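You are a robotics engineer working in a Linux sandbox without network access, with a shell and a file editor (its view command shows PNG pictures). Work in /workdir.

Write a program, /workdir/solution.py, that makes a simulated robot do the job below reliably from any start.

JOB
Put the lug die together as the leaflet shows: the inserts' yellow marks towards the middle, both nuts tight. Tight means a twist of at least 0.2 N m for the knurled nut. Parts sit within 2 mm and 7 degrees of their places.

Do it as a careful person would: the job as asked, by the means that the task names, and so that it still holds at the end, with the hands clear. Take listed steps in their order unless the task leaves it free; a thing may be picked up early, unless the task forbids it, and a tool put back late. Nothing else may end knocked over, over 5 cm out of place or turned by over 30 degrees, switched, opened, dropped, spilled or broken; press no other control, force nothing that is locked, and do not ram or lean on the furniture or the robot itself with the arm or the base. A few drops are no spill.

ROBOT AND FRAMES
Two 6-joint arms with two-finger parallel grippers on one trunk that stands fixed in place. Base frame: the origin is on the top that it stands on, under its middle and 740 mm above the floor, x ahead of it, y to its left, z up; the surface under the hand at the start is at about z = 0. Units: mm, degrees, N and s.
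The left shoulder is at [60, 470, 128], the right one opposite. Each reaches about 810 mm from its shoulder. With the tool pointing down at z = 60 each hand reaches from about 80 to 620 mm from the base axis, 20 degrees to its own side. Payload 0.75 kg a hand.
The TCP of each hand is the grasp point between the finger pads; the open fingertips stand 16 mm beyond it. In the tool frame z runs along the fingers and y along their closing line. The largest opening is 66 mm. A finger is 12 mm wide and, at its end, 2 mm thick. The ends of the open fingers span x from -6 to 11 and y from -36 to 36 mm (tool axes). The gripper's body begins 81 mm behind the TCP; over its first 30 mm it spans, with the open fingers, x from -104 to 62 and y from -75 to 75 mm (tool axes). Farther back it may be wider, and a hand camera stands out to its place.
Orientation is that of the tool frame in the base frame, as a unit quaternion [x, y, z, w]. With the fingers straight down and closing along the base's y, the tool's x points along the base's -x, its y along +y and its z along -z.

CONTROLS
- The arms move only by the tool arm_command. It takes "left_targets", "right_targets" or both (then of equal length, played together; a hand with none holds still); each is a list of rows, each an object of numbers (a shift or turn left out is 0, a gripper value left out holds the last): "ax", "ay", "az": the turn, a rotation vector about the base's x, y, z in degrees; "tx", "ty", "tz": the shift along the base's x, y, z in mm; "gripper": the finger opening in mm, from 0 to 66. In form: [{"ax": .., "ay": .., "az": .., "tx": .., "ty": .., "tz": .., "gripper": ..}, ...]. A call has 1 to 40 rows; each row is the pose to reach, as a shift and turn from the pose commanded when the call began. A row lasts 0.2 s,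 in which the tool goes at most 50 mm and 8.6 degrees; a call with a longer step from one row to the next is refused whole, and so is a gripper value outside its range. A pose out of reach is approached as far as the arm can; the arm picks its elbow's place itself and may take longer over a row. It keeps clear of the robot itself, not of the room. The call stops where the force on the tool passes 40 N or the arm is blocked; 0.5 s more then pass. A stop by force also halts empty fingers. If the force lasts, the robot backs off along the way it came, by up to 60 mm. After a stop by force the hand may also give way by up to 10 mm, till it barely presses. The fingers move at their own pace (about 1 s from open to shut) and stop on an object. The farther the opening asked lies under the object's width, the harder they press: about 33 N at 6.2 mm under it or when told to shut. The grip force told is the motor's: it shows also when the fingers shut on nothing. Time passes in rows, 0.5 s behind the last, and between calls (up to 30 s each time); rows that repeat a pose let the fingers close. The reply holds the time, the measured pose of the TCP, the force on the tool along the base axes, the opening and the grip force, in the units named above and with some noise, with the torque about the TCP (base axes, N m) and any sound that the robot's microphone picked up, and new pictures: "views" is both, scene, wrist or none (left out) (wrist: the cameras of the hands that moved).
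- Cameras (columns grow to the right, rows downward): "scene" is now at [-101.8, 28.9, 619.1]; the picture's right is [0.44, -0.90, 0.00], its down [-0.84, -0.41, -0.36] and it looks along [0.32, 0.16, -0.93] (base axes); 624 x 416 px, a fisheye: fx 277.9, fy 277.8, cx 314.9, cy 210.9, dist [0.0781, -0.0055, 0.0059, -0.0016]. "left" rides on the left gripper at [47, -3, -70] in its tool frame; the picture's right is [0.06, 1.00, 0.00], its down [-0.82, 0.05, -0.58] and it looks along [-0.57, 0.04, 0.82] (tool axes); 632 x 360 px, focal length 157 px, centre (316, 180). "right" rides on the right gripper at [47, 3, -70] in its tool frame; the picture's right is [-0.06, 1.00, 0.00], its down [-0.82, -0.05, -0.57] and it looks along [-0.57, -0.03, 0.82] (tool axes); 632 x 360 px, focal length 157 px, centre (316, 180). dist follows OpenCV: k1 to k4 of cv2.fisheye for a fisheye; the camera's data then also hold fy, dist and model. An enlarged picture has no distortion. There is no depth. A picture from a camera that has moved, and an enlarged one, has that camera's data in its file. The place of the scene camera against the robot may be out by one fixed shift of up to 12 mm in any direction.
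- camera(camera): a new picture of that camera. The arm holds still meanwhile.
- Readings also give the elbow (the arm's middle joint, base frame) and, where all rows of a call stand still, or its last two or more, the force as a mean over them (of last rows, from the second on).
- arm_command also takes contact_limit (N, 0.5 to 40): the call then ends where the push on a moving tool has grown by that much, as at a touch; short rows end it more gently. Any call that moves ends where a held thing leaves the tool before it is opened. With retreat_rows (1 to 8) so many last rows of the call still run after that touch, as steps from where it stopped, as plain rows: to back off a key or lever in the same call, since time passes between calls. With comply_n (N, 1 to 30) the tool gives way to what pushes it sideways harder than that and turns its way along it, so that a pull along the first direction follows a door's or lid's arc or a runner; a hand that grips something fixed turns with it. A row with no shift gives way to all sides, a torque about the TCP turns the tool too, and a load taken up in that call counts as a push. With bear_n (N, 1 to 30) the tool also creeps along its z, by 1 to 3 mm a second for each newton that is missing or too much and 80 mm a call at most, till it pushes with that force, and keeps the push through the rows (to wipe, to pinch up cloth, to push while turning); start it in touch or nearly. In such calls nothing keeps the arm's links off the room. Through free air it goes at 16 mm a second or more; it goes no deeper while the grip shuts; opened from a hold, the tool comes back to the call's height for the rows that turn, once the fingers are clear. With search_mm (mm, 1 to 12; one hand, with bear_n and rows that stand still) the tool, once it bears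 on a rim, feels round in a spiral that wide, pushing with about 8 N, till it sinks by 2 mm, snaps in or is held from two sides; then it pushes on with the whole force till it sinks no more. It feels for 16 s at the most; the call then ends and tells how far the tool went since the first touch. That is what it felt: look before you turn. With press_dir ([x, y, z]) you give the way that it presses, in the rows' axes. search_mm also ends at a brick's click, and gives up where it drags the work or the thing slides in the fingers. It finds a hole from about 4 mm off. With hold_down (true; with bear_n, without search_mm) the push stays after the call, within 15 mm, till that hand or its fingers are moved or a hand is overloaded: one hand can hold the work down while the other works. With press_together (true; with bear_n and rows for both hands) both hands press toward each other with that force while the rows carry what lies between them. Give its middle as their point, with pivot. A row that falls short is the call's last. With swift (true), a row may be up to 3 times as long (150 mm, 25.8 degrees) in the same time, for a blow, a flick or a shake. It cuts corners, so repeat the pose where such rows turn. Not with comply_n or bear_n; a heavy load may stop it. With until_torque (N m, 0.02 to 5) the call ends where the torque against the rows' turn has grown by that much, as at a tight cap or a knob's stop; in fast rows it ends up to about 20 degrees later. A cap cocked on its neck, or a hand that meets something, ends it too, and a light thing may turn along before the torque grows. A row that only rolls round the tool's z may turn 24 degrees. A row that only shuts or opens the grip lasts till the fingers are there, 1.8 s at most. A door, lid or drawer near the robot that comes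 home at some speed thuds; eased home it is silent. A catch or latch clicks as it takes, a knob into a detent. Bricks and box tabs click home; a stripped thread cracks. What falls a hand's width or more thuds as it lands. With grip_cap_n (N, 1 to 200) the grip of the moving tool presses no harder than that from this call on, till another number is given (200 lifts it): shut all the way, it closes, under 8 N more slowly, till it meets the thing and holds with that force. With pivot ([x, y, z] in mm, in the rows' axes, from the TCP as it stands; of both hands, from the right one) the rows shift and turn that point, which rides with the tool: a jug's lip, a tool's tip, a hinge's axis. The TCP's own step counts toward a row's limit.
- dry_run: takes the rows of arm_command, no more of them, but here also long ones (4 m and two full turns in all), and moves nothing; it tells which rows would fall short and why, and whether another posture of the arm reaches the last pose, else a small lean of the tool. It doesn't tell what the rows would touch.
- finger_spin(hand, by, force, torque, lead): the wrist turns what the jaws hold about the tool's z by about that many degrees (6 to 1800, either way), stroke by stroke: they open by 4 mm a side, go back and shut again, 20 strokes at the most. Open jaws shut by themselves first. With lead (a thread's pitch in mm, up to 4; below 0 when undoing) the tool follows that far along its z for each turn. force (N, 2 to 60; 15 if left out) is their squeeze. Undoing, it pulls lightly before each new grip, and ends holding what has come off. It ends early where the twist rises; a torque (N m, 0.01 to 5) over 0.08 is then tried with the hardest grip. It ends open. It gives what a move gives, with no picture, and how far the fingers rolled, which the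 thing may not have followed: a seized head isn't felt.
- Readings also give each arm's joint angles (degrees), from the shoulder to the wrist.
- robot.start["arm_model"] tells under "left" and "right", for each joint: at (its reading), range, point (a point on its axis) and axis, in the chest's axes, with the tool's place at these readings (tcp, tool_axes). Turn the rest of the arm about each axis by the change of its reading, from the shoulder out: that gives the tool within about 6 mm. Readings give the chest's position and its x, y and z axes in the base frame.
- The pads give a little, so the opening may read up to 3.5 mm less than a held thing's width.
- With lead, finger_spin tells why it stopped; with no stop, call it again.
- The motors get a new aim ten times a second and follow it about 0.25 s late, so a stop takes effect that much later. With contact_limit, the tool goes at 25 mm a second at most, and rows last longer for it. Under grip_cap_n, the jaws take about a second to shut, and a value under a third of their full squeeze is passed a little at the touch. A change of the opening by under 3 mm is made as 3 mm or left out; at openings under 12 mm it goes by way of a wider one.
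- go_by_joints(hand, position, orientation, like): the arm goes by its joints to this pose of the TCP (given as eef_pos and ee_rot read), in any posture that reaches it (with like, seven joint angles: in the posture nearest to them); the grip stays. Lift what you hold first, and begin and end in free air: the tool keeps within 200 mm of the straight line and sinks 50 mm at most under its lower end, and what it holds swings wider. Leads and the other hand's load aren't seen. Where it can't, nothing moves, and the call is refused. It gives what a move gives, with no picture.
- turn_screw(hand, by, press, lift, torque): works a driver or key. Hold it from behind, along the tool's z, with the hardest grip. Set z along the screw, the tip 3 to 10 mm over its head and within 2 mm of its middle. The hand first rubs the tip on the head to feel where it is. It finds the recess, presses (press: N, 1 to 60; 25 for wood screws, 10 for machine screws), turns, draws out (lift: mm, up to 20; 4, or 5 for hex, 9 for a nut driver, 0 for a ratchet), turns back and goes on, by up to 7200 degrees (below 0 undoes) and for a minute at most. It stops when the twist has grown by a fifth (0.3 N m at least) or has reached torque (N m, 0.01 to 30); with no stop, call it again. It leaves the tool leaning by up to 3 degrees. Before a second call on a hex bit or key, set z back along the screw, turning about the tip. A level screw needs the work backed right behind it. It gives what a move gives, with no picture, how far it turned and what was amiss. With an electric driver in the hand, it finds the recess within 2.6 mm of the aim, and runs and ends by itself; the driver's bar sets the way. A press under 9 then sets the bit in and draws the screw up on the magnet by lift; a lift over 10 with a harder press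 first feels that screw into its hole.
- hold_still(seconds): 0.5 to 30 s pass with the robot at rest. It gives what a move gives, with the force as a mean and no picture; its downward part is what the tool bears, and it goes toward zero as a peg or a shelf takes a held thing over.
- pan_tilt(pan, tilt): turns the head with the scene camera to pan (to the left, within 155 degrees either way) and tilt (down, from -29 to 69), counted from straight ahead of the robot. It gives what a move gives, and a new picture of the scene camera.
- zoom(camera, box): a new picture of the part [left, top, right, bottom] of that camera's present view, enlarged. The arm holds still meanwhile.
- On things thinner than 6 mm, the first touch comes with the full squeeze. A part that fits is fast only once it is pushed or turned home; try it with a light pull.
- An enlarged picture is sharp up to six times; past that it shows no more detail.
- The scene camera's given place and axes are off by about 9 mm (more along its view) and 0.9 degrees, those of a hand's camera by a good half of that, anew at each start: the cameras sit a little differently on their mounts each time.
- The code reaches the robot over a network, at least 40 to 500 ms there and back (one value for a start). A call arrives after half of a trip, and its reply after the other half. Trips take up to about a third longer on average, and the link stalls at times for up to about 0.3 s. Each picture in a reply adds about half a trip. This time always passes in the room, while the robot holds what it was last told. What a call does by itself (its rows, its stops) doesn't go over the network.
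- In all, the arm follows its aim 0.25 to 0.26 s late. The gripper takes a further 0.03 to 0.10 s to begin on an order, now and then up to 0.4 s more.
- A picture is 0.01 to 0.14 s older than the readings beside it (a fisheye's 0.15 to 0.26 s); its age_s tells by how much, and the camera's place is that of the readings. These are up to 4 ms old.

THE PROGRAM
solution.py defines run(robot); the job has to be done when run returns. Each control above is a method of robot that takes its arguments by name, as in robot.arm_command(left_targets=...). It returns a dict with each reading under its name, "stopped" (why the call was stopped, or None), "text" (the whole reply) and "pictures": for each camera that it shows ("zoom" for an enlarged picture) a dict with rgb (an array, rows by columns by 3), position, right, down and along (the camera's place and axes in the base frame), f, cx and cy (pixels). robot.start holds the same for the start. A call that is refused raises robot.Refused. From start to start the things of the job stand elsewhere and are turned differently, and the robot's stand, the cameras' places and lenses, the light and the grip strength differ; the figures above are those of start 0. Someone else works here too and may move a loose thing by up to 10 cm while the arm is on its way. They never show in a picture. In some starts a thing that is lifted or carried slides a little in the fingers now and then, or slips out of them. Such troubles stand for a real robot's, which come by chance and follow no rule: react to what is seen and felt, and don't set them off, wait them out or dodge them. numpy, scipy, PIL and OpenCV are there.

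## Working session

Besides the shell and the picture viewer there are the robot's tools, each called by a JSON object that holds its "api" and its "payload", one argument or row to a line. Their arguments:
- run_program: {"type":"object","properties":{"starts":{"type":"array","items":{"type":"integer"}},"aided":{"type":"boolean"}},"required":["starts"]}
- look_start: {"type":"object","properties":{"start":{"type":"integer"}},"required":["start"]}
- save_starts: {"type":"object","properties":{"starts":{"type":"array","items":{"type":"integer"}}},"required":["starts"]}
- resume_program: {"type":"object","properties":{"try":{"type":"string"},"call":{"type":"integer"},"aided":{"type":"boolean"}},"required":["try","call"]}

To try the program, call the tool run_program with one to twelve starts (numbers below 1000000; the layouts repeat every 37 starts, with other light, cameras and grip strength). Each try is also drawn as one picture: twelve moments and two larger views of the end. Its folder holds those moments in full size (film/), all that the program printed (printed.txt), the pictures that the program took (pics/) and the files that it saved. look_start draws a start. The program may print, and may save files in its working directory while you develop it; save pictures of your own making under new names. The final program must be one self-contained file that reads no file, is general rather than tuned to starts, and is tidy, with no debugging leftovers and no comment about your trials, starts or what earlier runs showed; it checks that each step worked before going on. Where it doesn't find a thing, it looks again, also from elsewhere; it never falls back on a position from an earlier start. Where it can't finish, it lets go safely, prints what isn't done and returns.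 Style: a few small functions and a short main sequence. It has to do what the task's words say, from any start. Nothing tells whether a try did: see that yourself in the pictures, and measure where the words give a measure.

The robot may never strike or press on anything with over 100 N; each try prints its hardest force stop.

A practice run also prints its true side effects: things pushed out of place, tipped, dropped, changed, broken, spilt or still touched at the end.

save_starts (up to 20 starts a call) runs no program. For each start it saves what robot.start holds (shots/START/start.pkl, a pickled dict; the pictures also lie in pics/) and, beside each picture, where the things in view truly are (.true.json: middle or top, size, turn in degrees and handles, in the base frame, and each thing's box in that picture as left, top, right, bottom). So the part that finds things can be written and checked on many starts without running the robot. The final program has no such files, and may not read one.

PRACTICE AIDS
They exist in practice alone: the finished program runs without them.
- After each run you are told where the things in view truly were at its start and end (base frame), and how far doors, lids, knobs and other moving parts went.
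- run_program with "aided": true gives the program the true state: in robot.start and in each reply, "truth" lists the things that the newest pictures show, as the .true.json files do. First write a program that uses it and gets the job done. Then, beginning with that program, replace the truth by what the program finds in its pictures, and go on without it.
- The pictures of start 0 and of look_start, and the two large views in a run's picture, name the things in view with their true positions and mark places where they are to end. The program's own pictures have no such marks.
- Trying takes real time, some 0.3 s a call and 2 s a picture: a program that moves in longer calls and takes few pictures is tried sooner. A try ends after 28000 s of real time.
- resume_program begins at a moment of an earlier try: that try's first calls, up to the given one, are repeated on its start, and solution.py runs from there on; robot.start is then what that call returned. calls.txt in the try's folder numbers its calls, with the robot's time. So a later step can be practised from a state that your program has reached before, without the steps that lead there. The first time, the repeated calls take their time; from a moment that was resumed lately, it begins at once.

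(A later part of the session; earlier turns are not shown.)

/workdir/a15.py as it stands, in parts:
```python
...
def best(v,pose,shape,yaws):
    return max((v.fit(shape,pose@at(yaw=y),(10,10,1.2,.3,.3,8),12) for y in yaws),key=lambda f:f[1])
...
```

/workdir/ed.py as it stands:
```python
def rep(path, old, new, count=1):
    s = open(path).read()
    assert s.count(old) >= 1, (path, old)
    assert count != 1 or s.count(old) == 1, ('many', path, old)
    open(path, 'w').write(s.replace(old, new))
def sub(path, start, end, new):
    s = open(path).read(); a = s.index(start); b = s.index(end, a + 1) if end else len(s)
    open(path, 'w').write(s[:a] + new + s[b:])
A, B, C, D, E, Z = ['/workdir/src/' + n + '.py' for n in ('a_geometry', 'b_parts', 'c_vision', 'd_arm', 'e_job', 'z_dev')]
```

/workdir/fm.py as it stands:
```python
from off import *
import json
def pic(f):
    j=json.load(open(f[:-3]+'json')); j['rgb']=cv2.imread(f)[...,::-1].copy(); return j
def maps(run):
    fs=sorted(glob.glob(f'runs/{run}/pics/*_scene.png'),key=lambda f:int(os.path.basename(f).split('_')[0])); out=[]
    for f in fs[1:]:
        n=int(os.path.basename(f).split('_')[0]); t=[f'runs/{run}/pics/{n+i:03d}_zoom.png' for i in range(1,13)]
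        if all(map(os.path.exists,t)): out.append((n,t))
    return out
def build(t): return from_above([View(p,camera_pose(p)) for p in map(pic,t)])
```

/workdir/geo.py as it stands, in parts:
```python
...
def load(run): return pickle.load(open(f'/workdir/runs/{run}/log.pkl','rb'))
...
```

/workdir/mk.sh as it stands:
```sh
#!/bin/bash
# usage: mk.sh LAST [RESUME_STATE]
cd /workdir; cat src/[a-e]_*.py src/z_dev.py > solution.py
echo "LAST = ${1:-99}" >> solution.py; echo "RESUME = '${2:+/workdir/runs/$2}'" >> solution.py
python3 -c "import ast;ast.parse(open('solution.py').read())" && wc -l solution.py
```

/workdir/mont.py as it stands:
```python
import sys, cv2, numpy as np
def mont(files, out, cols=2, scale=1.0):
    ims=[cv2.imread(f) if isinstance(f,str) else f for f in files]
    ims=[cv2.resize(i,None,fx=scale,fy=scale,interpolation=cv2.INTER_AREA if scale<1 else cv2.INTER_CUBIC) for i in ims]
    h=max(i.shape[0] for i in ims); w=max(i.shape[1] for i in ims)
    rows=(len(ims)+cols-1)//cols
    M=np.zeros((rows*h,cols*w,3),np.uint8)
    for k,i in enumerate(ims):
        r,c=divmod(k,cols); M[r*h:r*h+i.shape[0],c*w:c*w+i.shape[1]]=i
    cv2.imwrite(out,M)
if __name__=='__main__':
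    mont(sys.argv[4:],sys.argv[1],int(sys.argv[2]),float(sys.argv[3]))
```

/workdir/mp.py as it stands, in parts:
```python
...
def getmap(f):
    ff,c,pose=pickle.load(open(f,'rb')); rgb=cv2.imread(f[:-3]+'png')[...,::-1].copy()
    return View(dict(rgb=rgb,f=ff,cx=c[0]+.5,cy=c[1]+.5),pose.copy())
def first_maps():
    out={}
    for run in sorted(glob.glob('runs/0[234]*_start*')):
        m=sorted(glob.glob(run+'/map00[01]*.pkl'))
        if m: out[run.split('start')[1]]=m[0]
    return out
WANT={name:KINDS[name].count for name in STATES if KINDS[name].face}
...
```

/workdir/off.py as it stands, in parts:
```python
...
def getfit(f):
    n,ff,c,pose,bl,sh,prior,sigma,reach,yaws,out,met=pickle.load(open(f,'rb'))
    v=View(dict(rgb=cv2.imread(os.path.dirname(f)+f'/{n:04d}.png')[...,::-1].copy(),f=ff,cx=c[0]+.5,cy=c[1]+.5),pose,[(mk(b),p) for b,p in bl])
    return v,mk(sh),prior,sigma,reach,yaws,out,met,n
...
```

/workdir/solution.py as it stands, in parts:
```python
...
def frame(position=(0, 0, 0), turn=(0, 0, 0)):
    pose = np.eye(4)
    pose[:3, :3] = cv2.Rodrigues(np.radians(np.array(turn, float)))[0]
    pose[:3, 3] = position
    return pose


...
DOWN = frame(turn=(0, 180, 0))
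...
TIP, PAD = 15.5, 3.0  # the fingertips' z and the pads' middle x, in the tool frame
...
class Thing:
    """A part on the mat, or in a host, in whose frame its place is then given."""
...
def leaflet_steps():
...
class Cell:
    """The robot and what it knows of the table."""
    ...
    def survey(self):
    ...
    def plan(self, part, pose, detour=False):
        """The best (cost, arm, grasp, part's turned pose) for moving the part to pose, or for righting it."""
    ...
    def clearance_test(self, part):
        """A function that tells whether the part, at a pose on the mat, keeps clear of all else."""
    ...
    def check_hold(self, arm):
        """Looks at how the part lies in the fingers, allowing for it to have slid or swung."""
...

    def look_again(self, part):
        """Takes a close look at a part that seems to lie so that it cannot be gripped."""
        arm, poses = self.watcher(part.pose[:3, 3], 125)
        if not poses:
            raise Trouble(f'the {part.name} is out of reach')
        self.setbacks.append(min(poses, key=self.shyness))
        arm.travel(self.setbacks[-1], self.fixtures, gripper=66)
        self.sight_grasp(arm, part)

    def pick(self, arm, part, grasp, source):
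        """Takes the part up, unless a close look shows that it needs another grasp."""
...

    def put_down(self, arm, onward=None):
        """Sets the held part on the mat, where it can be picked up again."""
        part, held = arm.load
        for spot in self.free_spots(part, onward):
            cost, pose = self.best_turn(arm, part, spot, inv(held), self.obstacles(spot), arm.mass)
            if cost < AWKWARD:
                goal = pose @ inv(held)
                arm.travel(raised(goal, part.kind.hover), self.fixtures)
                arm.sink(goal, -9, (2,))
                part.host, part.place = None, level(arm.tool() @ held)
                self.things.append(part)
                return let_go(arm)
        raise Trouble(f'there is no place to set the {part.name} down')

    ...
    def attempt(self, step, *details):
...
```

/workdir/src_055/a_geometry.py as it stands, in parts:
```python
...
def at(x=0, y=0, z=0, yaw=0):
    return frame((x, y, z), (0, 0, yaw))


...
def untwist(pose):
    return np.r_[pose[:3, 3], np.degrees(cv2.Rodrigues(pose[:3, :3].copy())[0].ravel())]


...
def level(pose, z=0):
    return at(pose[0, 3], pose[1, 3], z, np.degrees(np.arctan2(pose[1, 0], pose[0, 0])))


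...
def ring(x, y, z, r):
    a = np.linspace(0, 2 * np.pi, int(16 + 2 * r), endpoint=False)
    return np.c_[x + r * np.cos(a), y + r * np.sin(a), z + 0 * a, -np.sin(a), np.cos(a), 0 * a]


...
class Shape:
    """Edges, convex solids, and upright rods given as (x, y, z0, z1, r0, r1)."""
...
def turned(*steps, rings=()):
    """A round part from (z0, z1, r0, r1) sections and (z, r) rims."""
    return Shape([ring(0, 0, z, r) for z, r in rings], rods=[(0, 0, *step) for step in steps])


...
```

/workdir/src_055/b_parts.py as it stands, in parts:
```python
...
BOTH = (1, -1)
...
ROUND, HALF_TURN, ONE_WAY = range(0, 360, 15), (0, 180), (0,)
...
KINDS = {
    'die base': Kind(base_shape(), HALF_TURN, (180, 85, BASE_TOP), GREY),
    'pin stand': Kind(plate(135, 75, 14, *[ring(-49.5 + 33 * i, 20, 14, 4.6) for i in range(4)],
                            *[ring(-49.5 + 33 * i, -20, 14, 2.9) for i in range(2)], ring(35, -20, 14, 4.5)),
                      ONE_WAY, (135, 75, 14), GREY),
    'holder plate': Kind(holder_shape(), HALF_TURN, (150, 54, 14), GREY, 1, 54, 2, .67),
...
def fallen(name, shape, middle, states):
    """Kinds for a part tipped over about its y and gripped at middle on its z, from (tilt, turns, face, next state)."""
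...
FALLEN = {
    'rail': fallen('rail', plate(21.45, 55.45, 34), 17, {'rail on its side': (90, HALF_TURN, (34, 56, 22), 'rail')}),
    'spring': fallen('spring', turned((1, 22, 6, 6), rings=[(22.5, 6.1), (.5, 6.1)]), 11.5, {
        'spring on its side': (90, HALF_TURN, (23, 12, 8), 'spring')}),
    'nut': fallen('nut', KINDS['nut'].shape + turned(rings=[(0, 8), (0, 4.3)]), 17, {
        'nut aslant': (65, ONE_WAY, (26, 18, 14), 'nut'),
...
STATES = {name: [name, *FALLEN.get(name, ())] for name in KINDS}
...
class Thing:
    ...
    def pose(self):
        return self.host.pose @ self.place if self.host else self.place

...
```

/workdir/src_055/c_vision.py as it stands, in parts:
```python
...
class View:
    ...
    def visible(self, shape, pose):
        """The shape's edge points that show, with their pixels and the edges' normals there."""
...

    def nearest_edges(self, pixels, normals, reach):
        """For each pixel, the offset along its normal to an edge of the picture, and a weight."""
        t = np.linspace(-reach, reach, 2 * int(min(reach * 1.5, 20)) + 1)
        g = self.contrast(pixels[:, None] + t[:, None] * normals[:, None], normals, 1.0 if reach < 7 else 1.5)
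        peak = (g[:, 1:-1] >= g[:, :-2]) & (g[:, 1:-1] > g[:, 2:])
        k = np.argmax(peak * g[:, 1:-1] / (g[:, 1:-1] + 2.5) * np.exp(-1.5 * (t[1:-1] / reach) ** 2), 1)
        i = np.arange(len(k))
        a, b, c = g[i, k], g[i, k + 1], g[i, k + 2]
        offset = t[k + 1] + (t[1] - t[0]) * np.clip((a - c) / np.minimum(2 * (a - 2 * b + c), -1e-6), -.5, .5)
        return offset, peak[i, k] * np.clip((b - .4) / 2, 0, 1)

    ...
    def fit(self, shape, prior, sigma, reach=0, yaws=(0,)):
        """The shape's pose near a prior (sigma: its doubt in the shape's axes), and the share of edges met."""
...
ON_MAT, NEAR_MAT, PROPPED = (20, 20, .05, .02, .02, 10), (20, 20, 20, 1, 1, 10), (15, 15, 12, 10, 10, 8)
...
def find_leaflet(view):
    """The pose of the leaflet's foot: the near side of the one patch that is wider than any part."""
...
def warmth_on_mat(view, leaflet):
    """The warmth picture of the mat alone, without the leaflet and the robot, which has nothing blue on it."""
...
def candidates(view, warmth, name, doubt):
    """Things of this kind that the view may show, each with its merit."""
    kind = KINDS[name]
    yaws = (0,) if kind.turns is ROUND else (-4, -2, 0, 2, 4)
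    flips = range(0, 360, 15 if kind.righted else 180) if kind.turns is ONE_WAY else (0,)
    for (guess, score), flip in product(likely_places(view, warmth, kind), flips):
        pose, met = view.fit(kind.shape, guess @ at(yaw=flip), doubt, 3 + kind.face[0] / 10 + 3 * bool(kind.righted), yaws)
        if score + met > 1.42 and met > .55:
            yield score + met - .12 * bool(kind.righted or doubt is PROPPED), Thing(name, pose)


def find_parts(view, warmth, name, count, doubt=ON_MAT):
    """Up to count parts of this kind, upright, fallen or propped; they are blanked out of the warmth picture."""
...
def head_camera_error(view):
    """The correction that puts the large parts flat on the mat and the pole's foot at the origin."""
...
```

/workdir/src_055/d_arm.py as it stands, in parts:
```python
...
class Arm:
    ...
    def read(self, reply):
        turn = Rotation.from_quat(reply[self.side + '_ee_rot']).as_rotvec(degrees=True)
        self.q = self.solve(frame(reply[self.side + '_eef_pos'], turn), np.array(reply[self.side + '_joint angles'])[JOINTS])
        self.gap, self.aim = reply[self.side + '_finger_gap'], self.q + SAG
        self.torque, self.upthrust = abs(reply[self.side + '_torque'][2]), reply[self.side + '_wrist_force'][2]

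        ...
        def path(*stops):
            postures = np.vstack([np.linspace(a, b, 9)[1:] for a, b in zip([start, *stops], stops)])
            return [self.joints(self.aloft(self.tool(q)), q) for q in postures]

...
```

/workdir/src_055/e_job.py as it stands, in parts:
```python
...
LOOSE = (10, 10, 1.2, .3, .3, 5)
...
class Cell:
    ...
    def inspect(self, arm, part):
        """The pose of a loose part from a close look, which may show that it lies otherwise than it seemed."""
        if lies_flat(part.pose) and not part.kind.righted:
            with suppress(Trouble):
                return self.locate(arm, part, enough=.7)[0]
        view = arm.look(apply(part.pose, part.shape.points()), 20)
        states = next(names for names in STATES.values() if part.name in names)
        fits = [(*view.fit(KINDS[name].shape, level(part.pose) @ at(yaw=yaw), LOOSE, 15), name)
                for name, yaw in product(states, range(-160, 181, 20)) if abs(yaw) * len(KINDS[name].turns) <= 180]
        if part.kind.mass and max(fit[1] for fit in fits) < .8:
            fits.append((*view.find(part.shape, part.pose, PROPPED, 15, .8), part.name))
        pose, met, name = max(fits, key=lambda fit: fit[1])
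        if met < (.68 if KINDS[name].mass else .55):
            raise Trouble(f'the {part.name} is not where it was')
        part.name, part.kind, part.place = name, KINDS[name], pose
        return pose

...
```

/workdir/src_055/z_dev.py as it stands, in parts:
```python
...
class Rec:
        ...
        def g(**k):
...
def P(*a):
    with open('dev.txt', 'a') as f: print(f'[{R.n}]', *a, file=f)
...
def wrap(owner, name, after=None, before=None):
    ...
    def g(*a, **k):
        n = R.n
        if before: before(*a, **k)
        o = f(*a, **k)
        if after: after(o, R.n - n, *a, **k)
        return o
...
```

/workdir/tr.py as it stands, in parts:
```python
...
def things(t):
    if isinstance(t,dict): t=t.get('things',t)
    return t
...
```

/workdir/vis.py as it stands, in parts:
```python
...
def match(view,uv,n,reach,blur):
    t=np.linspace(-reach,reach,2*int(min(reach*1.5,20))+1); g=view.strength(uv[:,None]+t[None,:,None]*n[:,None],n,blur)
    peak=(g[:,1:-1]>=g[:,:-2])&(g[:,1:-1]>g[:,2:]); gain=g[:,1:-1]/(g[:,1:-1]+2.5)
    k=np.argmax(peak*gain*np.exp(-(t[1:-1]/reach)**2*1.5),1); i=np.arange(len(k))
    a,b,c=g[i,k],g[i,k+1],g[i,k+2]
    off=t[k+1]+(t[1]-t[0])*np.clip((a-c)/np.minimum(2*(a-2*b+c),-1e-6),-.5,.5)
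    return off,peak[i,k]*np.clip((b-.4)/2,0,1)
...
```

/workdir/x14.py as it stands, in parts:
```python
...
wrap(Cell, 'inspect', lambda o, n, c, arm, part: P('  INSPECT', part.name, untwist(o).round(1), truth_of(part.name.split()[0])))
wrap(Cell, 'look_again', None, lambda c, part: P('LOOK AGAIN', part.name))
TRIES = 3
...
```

View /workdir/t.png

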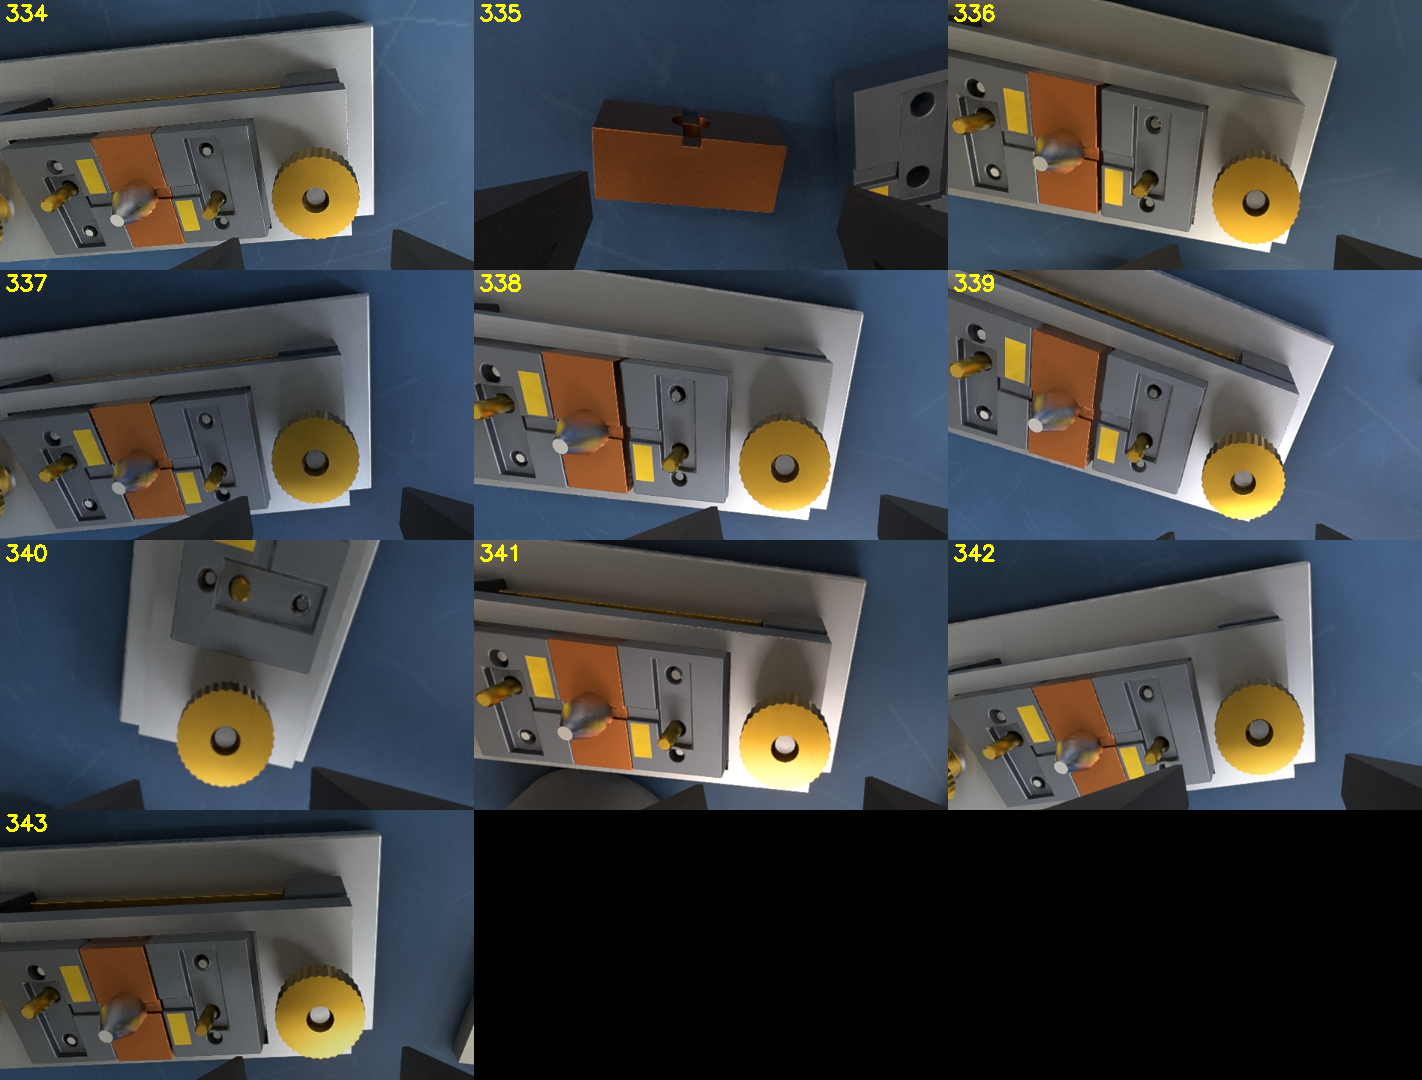

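```bash
cd /workdir && cat > e10.py <<'E'
from ed import *
rep(B,"""    'spring': fallen('spring',""","""    'runner block': fallen('runner block', KINDS['runner block'].shape, 8, {
        'runner block on its side': (90, ONE_WAY, (16, 41, 20), 'runner block'),
        'runner block upside down': (180, HALF_TURN, (20, 41, 16), 'runner block on its side')}),
    'insert': fallen('insert', KINDS['insert'].shape + turned(), 8, {
        'insert on its side': (90, ONE_WAY, (16, 41, 32), 'insert'),
        'insert on its other side': (-90, ONE_WAY, (16, 41, 32), 'insert'),
        'insert upside down': (180, HALF_TURN, (32, 41, 16), 'insert on its side')}),
    'spring': fallen('spring',""")
rep(B,"KINDS['insert'].shape + turned(), 8","KINDS['insert'].shape + Shape([ring(0, 13 * s, 0, 2.6) for s in BOTH]), 8")
rep(C,"range(0, 360, 15 if kind.righted else 180)","range(0, 360, 15 if max(kind.face) < 30 else 180)")
rep(E,"""        pose, met, name = max(fits, key=lambda fit: fit[1])
        if met < (.68""","""        pose, met, name = max(fits, key=lambda fit: fit[1] + view.detail(KINDS[fit[2]].shape, fit[0]))
        if met < (.68""")
rep(C,"""    def nearest_edges(self""","""    def detail(self, shape, pose):
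        \"\"\"A bonus by which a fit that explains a face's holes beats one that takes the face for plain.\"\"\"
        return .3 * np.log1p(len(self.visible(shape, pose)[0]))

    def nearest_edges(self""")
E
python3 e10.py; cat > a21.py <<'E'
from fm import *
from mp import WANT
cv2.setNumThreads(1)
run='055_start335'; M=maps(run); print([n for n,_ in M])
v=build(M[0][1]); e=head_camera_error(v); v.pose=e@v.pose; leaf=find_leaflet(v)
for n,t in [M[0]]+M[1:8:2]:
    v=build(t); v.pose=e@v.pose; w=warmth_on_mat(v,leaf); t0=time.time(); out=[]
    for name in ('insert','runner block'):
        for st in STATES[name]:
            c=sorted(candidates(v,w,st,ON_MAT),key=lambda c:-c[0])
            c=[x for x in c if name=='insert' or norm(x[1].pose[:2,3]-(410,225))<40]
            out.append(f'{st}: '+' '.join('%.2f%s'%(m,untwist(x.pose)[[0,1,5]].round().astype(int).tolist()) for m,x in c[:3]))
    print(n,'%.1fs'%(time.time()-t0),*out,sep='\n   ')
E
python3 a21.py; tail -150 runs/055_start335/calls.txt | grep -B1 -A1 arm_command | awk '{printf "%s:%s ", $1, $4}'
```

```text
[8, 671, 695, 717, 730, 743, 775, 788, 801, 871, 895]
8
   2.1s
   insert: 1.87[118, 12, 89] 1.82[404, 288, -83] 1.56[118, 12, -91]
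   insert on its side: 
   insert on its other side: 
   insert upside down: 1.74[118, 12, 89] 1.53[404, 288, 97]
   runner block: 1.91[420, 215, 135]
   runner block on its side: 1.43[419, 212, -45] 1.42[416, 214, 134]
   runner block upside down: 1.78[420, 215, 135]
671
   1.9s
   insert: 1.86[118, 12, 89] 1.81[404, 288, -83] 1.56[118, 12, -91]
   insert on its side: 1.35[113, 4, -92]
   insert on its other side: 1.34[113, 4, 89]
   insert upside down: 1.73[118, 12, 89] 1.53[404, 288, 97]
   runner block: 
   runner block on its side: 1.74[398, 234, -12] 1.66[398, 234, 168]
   runner block upside down: 
717
   1.9s
   insert: 1.87[118, 12, 88] 1.81[404, 288, -83] 1.56[118, 12, -91]
   insert on its side: 1.35[113, 4, -92]
   insert on its other side: 1.34[113, 4, 89]
   insert upside down: 1.73[118, 12, 89] 1.51[404, 288, 97]
   runner block: 
   runner block on its side: 1.75[398, 234, -12] 1.66[398, 234, 168]
   runner block upside down: 
743
   1.9s
   insert: 1.86[120, 16, 89] 1.81[405, 292, -83] 1.56[120, 16, -91]
   insert on its side: 
   insert on its other side: 
   insert upside down: 1.72[119, 16, 89] 1.50[405, 292, 97]
   runner block: 
   runner block on its side: 1.71[399, 237, -12] 1.61[399, 237, 167]
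   runner block upside down: 
788
   1.9s
   insert: 1.83[118, 9, 89] 1.79[403, 285, -82] 1.54[118, 9, -91]
   insert on its side: 
   insert on its other side: 
   insert upside down: 1.70[118, 9, 89] 1.53[403, 285, 97]
   runner block: 
   runner block on its side: 1.74[397, 231, -12] 1.66[397, 231, 168]
   runner block upside down: 
714:arm_command 715:arm_command 716:arm_command 717:arm_command 718:zoom 719:arm_command 720:arm_command 721:arm_command 722:arm_command 723:arm_command 724:arm_command 725:pan_tilt --: 763:zoom 764:arm_command 765:arm_command 766:arm_command 767:zoom 768:arm_command 769:arm_command 770:arm_command 771:zoom 772:arm_command 773:arm_command 774:arm_command 775:zoom 776:arm_command 777:arm_command 778:arm_command 779:zoom 780:arm_command 781:arm_command 782:arm_command 783:zoom 784:arm_command 785:arm_command 786:arm_command 787:zoom 788:arm_command 789:arm_command 790:arm_command 791:arm_command 792:arm_command 793:arm_command 794:zoom 795:arm_command 796:arm_command 797:arm_command 798:zoom 799:arm_command 800:arm_command 801:arm_command 802:zoom 803:arm_command 804:arm_command 805:arm_command 806:zoom 807:arm_command 808:arm_command 809:arm_command 810:zoom 811:arm_command 812:arm_command 813:arm_command 814:zoom 815:arm_command 816:arm_command 817:arm_command 818:arm_command 819:arm_command 820:pan_tilt --: 832:zoom 833:arm_command 834:arm_command 835:arm_command 836:arm_command 837:zoom 838:arm_command 839:arm_command 840:arm_command 841:arm_command 842:arm_command 843:arm_command 844:pan_tilt --: 856:zoom 857:arm_command 858:arm_command 859:arm_command 860:zoom 861:arm_command 862:arm_command 863:arm_command 
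```

```bash
cd /workdir && cat > t5.py <<'E'
from mp import *
from multiprocessing import Pool
def one(a):
    s,f=a; v=getmap(f)
    try:
        e=head_camera_error(v); v.pose=e@v.pose; leaf=find_leaflet(v)
        w=warmth_on_mat(v,leaf); out=[]
        for name,count in WANT.items():
            if name in ('insert','runner block'):
                up=sorted(candidates(v,w,name,ON_MAT),key=lambda c:-c[0]); ups=[]
                fl=[c for st in FALLEN[name] for c in candidates(v,w,st,ON_MAT)]
                for m,t in up:
                    if all(norm(t.pose[:3,3]-o.pose[:3,3])>12 for _,o in ups): ups.append((m,t))
                for m,t in ups[:count]: out.append('%.2f/%+.2f'%(m,m-max([0]+[k for k,o in fl if norm(t.pose[:3,3]-o.pose[:3,3])<15])))
                out.append('other %.2f |'%max([0]+[k for k,o in fl if all(norm(t.pose[:3,3]-o.pose[:3,3])>15 for _,t in ups[:count])]))
            th=find_parts(v,w,name,count); out+=['WRONG '+t.name for t in th if t.kind.righted]
            if name=='runner block': break
        return s,' '.join(out)
    except Exception as x: return s,repr(x)
cv2.setNumThreads(1)
M=first_maps()
with Pool(2) as p:
    for r in p.imap(one,list(M.items())): print(*r,flush=True)
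E
timeout 570 python3 t5.py > t5.out; wc -l t5.out; cat t5.out
```

```text
70 t5.out
0 1.86/+0.23 1.83/+0.38 other 0.00 | 1.84/+0.26 other 0.00 |
1 1.83/+0.29 1.82/+0.25 other 0.00 | 1.78/+0.06 other 0.00 |
10 1.87/+0.29 1.84/+0.27 other 0.00 | 1.87/+0.05 other 0.00 |
12 1.89/+0.31 1.85/+0.38 other 1.46 | 1.91/+0.13 other 0.00 |
19 1.86/+0.25 1.85/+0.27 other 0.00 | 1.91/+0.14 other 0.00 |
2 1.86/+0.13 1.86/+0.24 other 1.41 | 1.86/+0.20 other 0.00 |
3 1.84/+0.16 1.82/+0.33 other 0.00 | 1.86/+0.19 other 0.00 |
5 1.85/+0.24 1.84/+0.32 other 0.00 | 1.88/+0.08 other 0.00 |
6 1.86/+0.36 1.85/+0.36 other 1.38 | 1.92/+0.12 other 0.00 |
7 1.83/+0.26 1.77/+0.28 other 0.00 | 1.92/+0.13 other 0.00 |
8 1.85/+0.33 1.84/+0.25 other 1.33 | 1.91/+0.12 other 0.00 |
9 1.86/+0.21 1.83/+0.24 other 0.00 | 1.84/+0.10 other 0.00 |
37 1.85/+0.26 1.82/+0.38 other 0.00 | 1.81/+0.26 other 0.00 |
38 1.88/+0.35 1.83/+0.25 other 0.00 | 1.84/+0.10 other 0.00 |
39 1.88/+0.32 1.87/+0.16 other 1.33 | 1.95/+0.12 other 0.00 |
40 1.86/+0.16 1.82/+0.31 other 0.00 | 1.83/+0.27 other 0.00 |
42 1.84/+0.26 1.81/+0.35 other 0.00 | 1.85/+0.11 other 0.00 |
43 1.88/+0.35 1.85/+0.30 other 1.36 | 1.92/+0.12 other 0.00 |
44 1.79/+0.30 1.76/+0.23 other 0.00 | 1.90/+0.13 other 0.00 |
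45 1.87/+0.33 1.85/+0.27 other 1.40 | 1.92/+0.16 other 0.00 |
46 1.83/+0.21 1.77/+0.22 other 0.00 | 1.83/+0.08 other 0.00 |
47 1.88/+0.28 1.83/+0.25 other 0.00 | 1.87/+0.05 other 0.00 |
49 1.86/+0.31 1.84/+0.38 other 1.44 | 1.92/+0.13 other 0.00 |
56 1.85/+0.28 1.84/+0.26 other 0.00 | 1.90/+0.13 other 0.00 |
41 1.85/+0.30 1.83/+0.23 other 0.00 | 1.84/+0.14 other 0.00 |
48 1.86/+0.26 1.82/+0.31 other 0.00 | 1.84/+0.07 other 0.00 |
50 1.86/+0.27 1.81/+0.30 other 1.45 | 1.78/+0.17 other 0.00 |
51 1.88/+0.22 1.85/+0.22 other 0.00 | 1.83/+0.09 other 0.00 |
52 1.79/+0.26 1.78/+0.31 other 0.00 | 1.86/+0.12 other 0.00 |
53 1.83/+0.27 1.78/+0.13 other 0.00 | 1.79/+0.19 other 0.00 |
54 1.83/+0.21 1.82/+0.31 other 1.35 | 1.85/+0.19 other 0.00 |
55 1.90/+0.26 1.82/+0.21 other 1.41 | 1.86/+0.05 other 0.00 |
75 1.87/+0.28 1.85/+0.25 other 0.00 | 1.80/+0.11 other 0.00 |
81 1.82/+0.33 1.75/+0.27 other 0.00 | 1.86/+0.12 other 0.00 |
82 1.84/+0.32 1.83/+0.23 other 1.43 | 1.85/+0.25 other 0.00 |
84 1.85/+0.30 1.82/+0.32 other 0.00 | 1.90/+0.08 other 0.00 |
74 1.85/+0.31 1.84/+0.37 other 0.00 | 1.84/+0.25 other 0.00 |
76 1.87/+0.13 1.81/+0.25 other 1.42 | 1.92/+0.14 other 0.00 |
79 1.84/+0.30 1.81/+0.37 other 0.00 | 1.84/+0.08 other 0.00 |
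87 1.88/+0.25 1.83/+0.31 other 1.44 | 1.81/+0.14 other 0.00 |
91 1.89/+0.28 1.87/+0.20 other 1.33 | 1.84/+0.17 other 0.00 |
93 1.87/+0.23 1.84/+0.22 other 0.00 | 1.90/+0.14 other 0.00 |
114 1.86/+0.14 1.85/+0.28 other 0.00 | 1.84/+0.21 other 0.00 |
117 1.85/+0.35 1.84/+0.34 other 1.36 | 1.93/+0.12 other 0.00 |
120 1.87/+0.20 1.83/+0.19 other 0.00 | 1.83/+0.08 other 0.00 |
20 1.85/+0.31 1.79/+0.22 other 0.00 | 1.90/+0.08 other 0.00 |
21 1.87/+0.34 1.73/+0.24 other 0.00 | 1.90/+0.08 other 0.00 |
22 1.86/+0.30 1.85/+0.22 other 0.00 | 1.86/+0.13 other 0.00 |
23 1.88/+0.31 1.83/+0.35 other 1.33 | 1.92/+0.08 other 0.00 |
24 1.82/+0.30 1.79/+0.29 other 0.00 | 1.81/+0.08 other 0.00 |
57 1.83/+0.34 1.77/+0.23 other 0.00 | 1.84/+0.09 other 0.00 |
94 1.85/+0.31 1.84/+0.21 other 0.00 | 1.89/+0.09 other 0.00 |
101 1.84/+0.30 1.76/+0.24 other 0.00 | 1.82/+0.12 other 0.00 |
200 1.84/+0.27 1.81/+0.25 other 0.00 | 1.91/+0.15 other 0.00 |
201 1.81/+0.19 1.79/+0.19 other 0.00 | 1.80/+0.09 other 0.00 |
202 1.87/+0.30 1.87/+0.24 other 1.32 | 1.83/+0.19 other 0.00 |
203 1.88/+0.25 1.82/+0.17 other 1.43 | 1.75/+0.04 other 0.00 |
27 1.84/+0.30 1.81/+0.27 other 0.00 | 1.84/+0.12 other 0.00 |
64 1.82/+0.31 1.79/+0.32 other 0.00 | 1.81/+0.12 other 0.00 |
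131 1.85/+0.28 1.82/+0.23 other 0.00 | 1.87/+0.10 other 0.00 |
132 1.90/+0.31 1.83/+0.26 other 0.00 | 1.90/+0.09 other 0.00 |
135 1.83/+0.27 1.80/+0.35 other 0.00 | 1.83/+0.06 other 0.00 |
138 1.80/+0.31 1.79/+0.27 other 0.00 | 1.82/+0.13 other 0.00 |
152 1.83/+0.22 1.81/+0.30 other 0.00 | 1.84/+0.20 other 0.00 |
155 1.82/+0.29 1.75/+0.26 other 0.00 | 1.91/+0.12 other 0.00 |
156 1.84/+0.31 1.80/+0.21 other 0.00 | 1.92/+0.14 other 0.00 |
158 1.86/+0.28 1.85/+0.30 other 0.00 | 1.86/+0.06 other 0.00 |
159 1.88/+0.27 1.83/+0.25 other 0.00 | 1.82/+0.04 other 0.00 |
160 1.86/+0.29 1.84/+0.34 other 1.39 | 1.92/+0.12 other 0.00 |
34 1.85/+0.37 1.83/+0.23 other 0.00 | 1.86/+0.05 other 0.00 |
```

```bash
cd /workdir && cat > a22.py <<'E'
from off import *
import re
from multiprocessing import Pool
cv2.setNumThreads(1)
def jobs(name):
    for f in sorted(glob.glob('runs/0[34][379]_start*/dev.txt')):
        T=open(f).read().split('\n')
        for i,l in enumerate(T):
            if ' PICK ' in l and name in l and 'fit' in T[i+1] and 'locate' in T[i+1]:
                n,k=map(int,re.match(r'\[(\d+)\] +fit (\d+)',T[i+1]).groups()); yield name,os.path.dirname(f)+f'/fits/{n:04d}_{k:03d}_locate.pkl'
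def one(a):
    name,f=a
    if not os.path.exists(f): return None
    v,sh,prior,sigma,reach,yaws,out,met,n=getfit(f)
    if met<.55: return None
    res={}
    for st,yaw in product(STATES[name],range(-160,181,20)):
        if abs(yaw)*len(KINDS[st].turns)<=180 and yaw in (0,180,-20,20,160,-160):
            p,m=v.fit(KINDS[st].shape,level(prior)@at(yaw=yaw),LOOSE,15); key=st+('~' if st=='insert' and abs(untwist(inv(out)@p)[5])>90 else '')
            res[key]=max(res.get(key,(0,0)),(m+v.detail(KINDS[st].shape,p),m))
    up=res.pop(name); return f[5:18],name,'%.2f'%up[1],' '.join('%+.2f'%(up[0]-r[0]) for r in res.values())
with Pool(2) as p:
    for name in ('runner block','insert'):
        R=[r for r in p.map(one,list(jobs(name))[:60]) if r]
        R.sort(key=lambda r:min(map(float,r[3].split()))); print(len(R))
        for r in R[:10]+R[len(R)//2:][:1]: print(*r)
E
timeout 560 python3 a22.py
```

```text
44
033_start75/f runner block 0.91 +0.49 +0.06
037_start53/f runner block 0.91 +0.57 +0.06
037_start75/f runner block 0.91 +0.52 +0.06
033_start51/f runner block 0.92 +0.43 +0.07
033_start52/f runner block 0.90 +0.56 +0.07
033_start55/f runner block 0.92 +0.45 +0.07
037_start87/f runner block 0.91 +0.53 +0.07
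039_start91/f runner block 0.91 +0.46 +0.07
049_start132/ runner block 0.91 +0.44 +0.07
033_start50/f runner block 0.91 +0.51 +0.08
049_start135/ runner block 0.91 +0.45 +0.09
54
033_start53/f insert 0.87 +0.25 +0.09 +0.10 +0.21
039_start20/f insert 0.87 +0.30 +0.15 +0.13 +0.25
033_start54/f insert 0.78 +0.22 +0.57 +0.31 +0.15
039_start20/f insert 0.89 +0.30 +0.18 +0.19 +0.21
033_start81/f insert 0.84 +0.29 +0.64 +0.54 +0.19
037_start74/f insert 0.71 +0.22 +0.47 +0.41 +0.19
033_start48/f insert 0.73 +0.22 +0.57 +0.56 +0.35
033_start84/f insert 0.73 +0.22 +0.42 +0.31 +0.28
033_start54/f insert 0.78 +0.24 +0.57 +0.57 +0.29
037_start50/f insert 0.75 +0.24 +0.54 +0.57 +0.27
033_start41/f insert 0.78 +0.30 +0.47 +0.61 +0.32
```

```bash
cd /workdir && cat > x15.py <<'E'

def truth_of(word):
    truth = getattr(R, 'truth', []); truth = truth.get('things', []) if isinstance(truth, dict) else truth
    return [(t.get('centre'), t.get('yaw'), t.get('tilt')) for t in truth if word in str(t.get('name'))]
def report(cell, name):
    cell.survey(); P('  now', [(t.name, untwist(t.pose)[[0, 1, 5]].round().tolist()) for t in cell.things if t.name in STATES[name]], truth_of(name))
def tip(cell, base, old, new, rng):
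    import dataclasses
    P_ = lambda s: getattr(KINDS[s].shape, 'pose', at())
    change = P_(old) @ inv(P_(new)); best = []
    grasps = [(0, at(z=max(5.5, P_(old)[2, 3] + 8 * P_(old)[2, 2] - 2.6), yaw=spin) @ frame(turn=(0, s * 45, 0)) @ DOWN @ at(-PAD, 0, -TIP)) for s in BOTH for spin in (0, 180)]
    grasps = [g for g in grasps if (inv(g[1]) @ change)[2, 2] < -.66]
    for part in cell.named(old):
        kind = part.kind; part.kind = dataclasses.replace(kind, turns=ONE_WAY); part.kind.grasps = lambda detour: grasps
        best.append((cell.plan(part, part.pose), part)); part.kind = kind
    (_, arm, *how), part = min(best, key=lambda b: b[0][0])
    cell.pick(arm, part, *how)
    arm.load = Thing(new, at()), arm.load[1] @ change; part = arm.load[0]; clear = cell.clearance_test(part)
    cell.free_spots = lambda *a: (s for s in (at(rng.uniform(150, 430), rng.uniform(-280, 280), 0, rng.uniform(0, 360)) for _ in range(3000)) if clear(s))
    try: cell.put_down(arm)
    finally: del cell.free_spots
    P('LAID', new); report(cell, base)
def fake_put(cell, arm, seat, turn):
    P('  READY', arm.load[0].name); cell.check_hold(arm); cell.put_down(arm); part = cell.things[-1]; part.done = True
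    P('  believed', untwist(part.pose)[[0, 1, 5]]); report(cell, seat.name)
wrap(Cell, 'put_down', lambda o, n, c, arm, *a: P('  put', c.things[-1].name, untwist(c.things[-1].pose)[[0, 1, 5]]))
wrap(Cell, 'inspect', lambda o, n, c, arm, part: P('  INSPECT', part.name, untwist(o).round(1), truth_of(part.name.split()[0])))
wrap(Cell, 'look_again', None, lambda c, part: P('LOOK AGAIN', part.name))
TRIES = 4
def experiment(R):
    start = int(os.getcwd().split('start')[-1]); cell = Cell(R); cell.attempt(cell.survey); seats = leaflet_steps(); rng = np.random.default_rng(start)
    def step(*a):
        try: cell.attempt(*a); return True
        except Exception: P(traceback.format_exc()[-300:])
    for arm in cell.arms: cell.attempt(cell.calibrate, arm)
    Cell.put_in = fake_put
    side = 'insert on its other side' if start % 4 == 2 else 'insert on its side'
    for base, chain, seat in (('runner block', ['runner block', 'runner block on its side', 'runner block upside down'], seats[10]), ('insert', ['insert', side, 'insert upside down'], seats[11])):
        for old, new in list(zip(chain, chain[1:]))[:1 + start % 2]: step(tip, cell, base, old, new, rng)
        named = cell.named
        if base == 'insert':
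            others = [t.pose[:2, 3] for t in named('insert')]; STATES_ = STATES['insert']
            cell.named = lambda name: [t for t in named(name) if name != 'insert' or all(norm(t.pose[:2, 3] - o) > 12 for o in others)]
            STATES['insert'] = STATES_
            fetch = Cell.fetch
            def only(name, pose):
                hidden = [t for t in cell.things if t.name == 'insert' and any(norm(t.pose[:2, 3] - o) <= 12 for o in others)]
                for t in hidden: t.name = 'hidden'
                try: fetch(cell, name, pose)
                finally:
                    for t in hidden: t.name = 'insert'
            cell.fetch = only
        P('RESULT', base, step(cell.bring, seat))
    step(cell.leave)
E
./mk.sh 0; cat x15.py >> solution.py
```

```text
1790 solution.py
```

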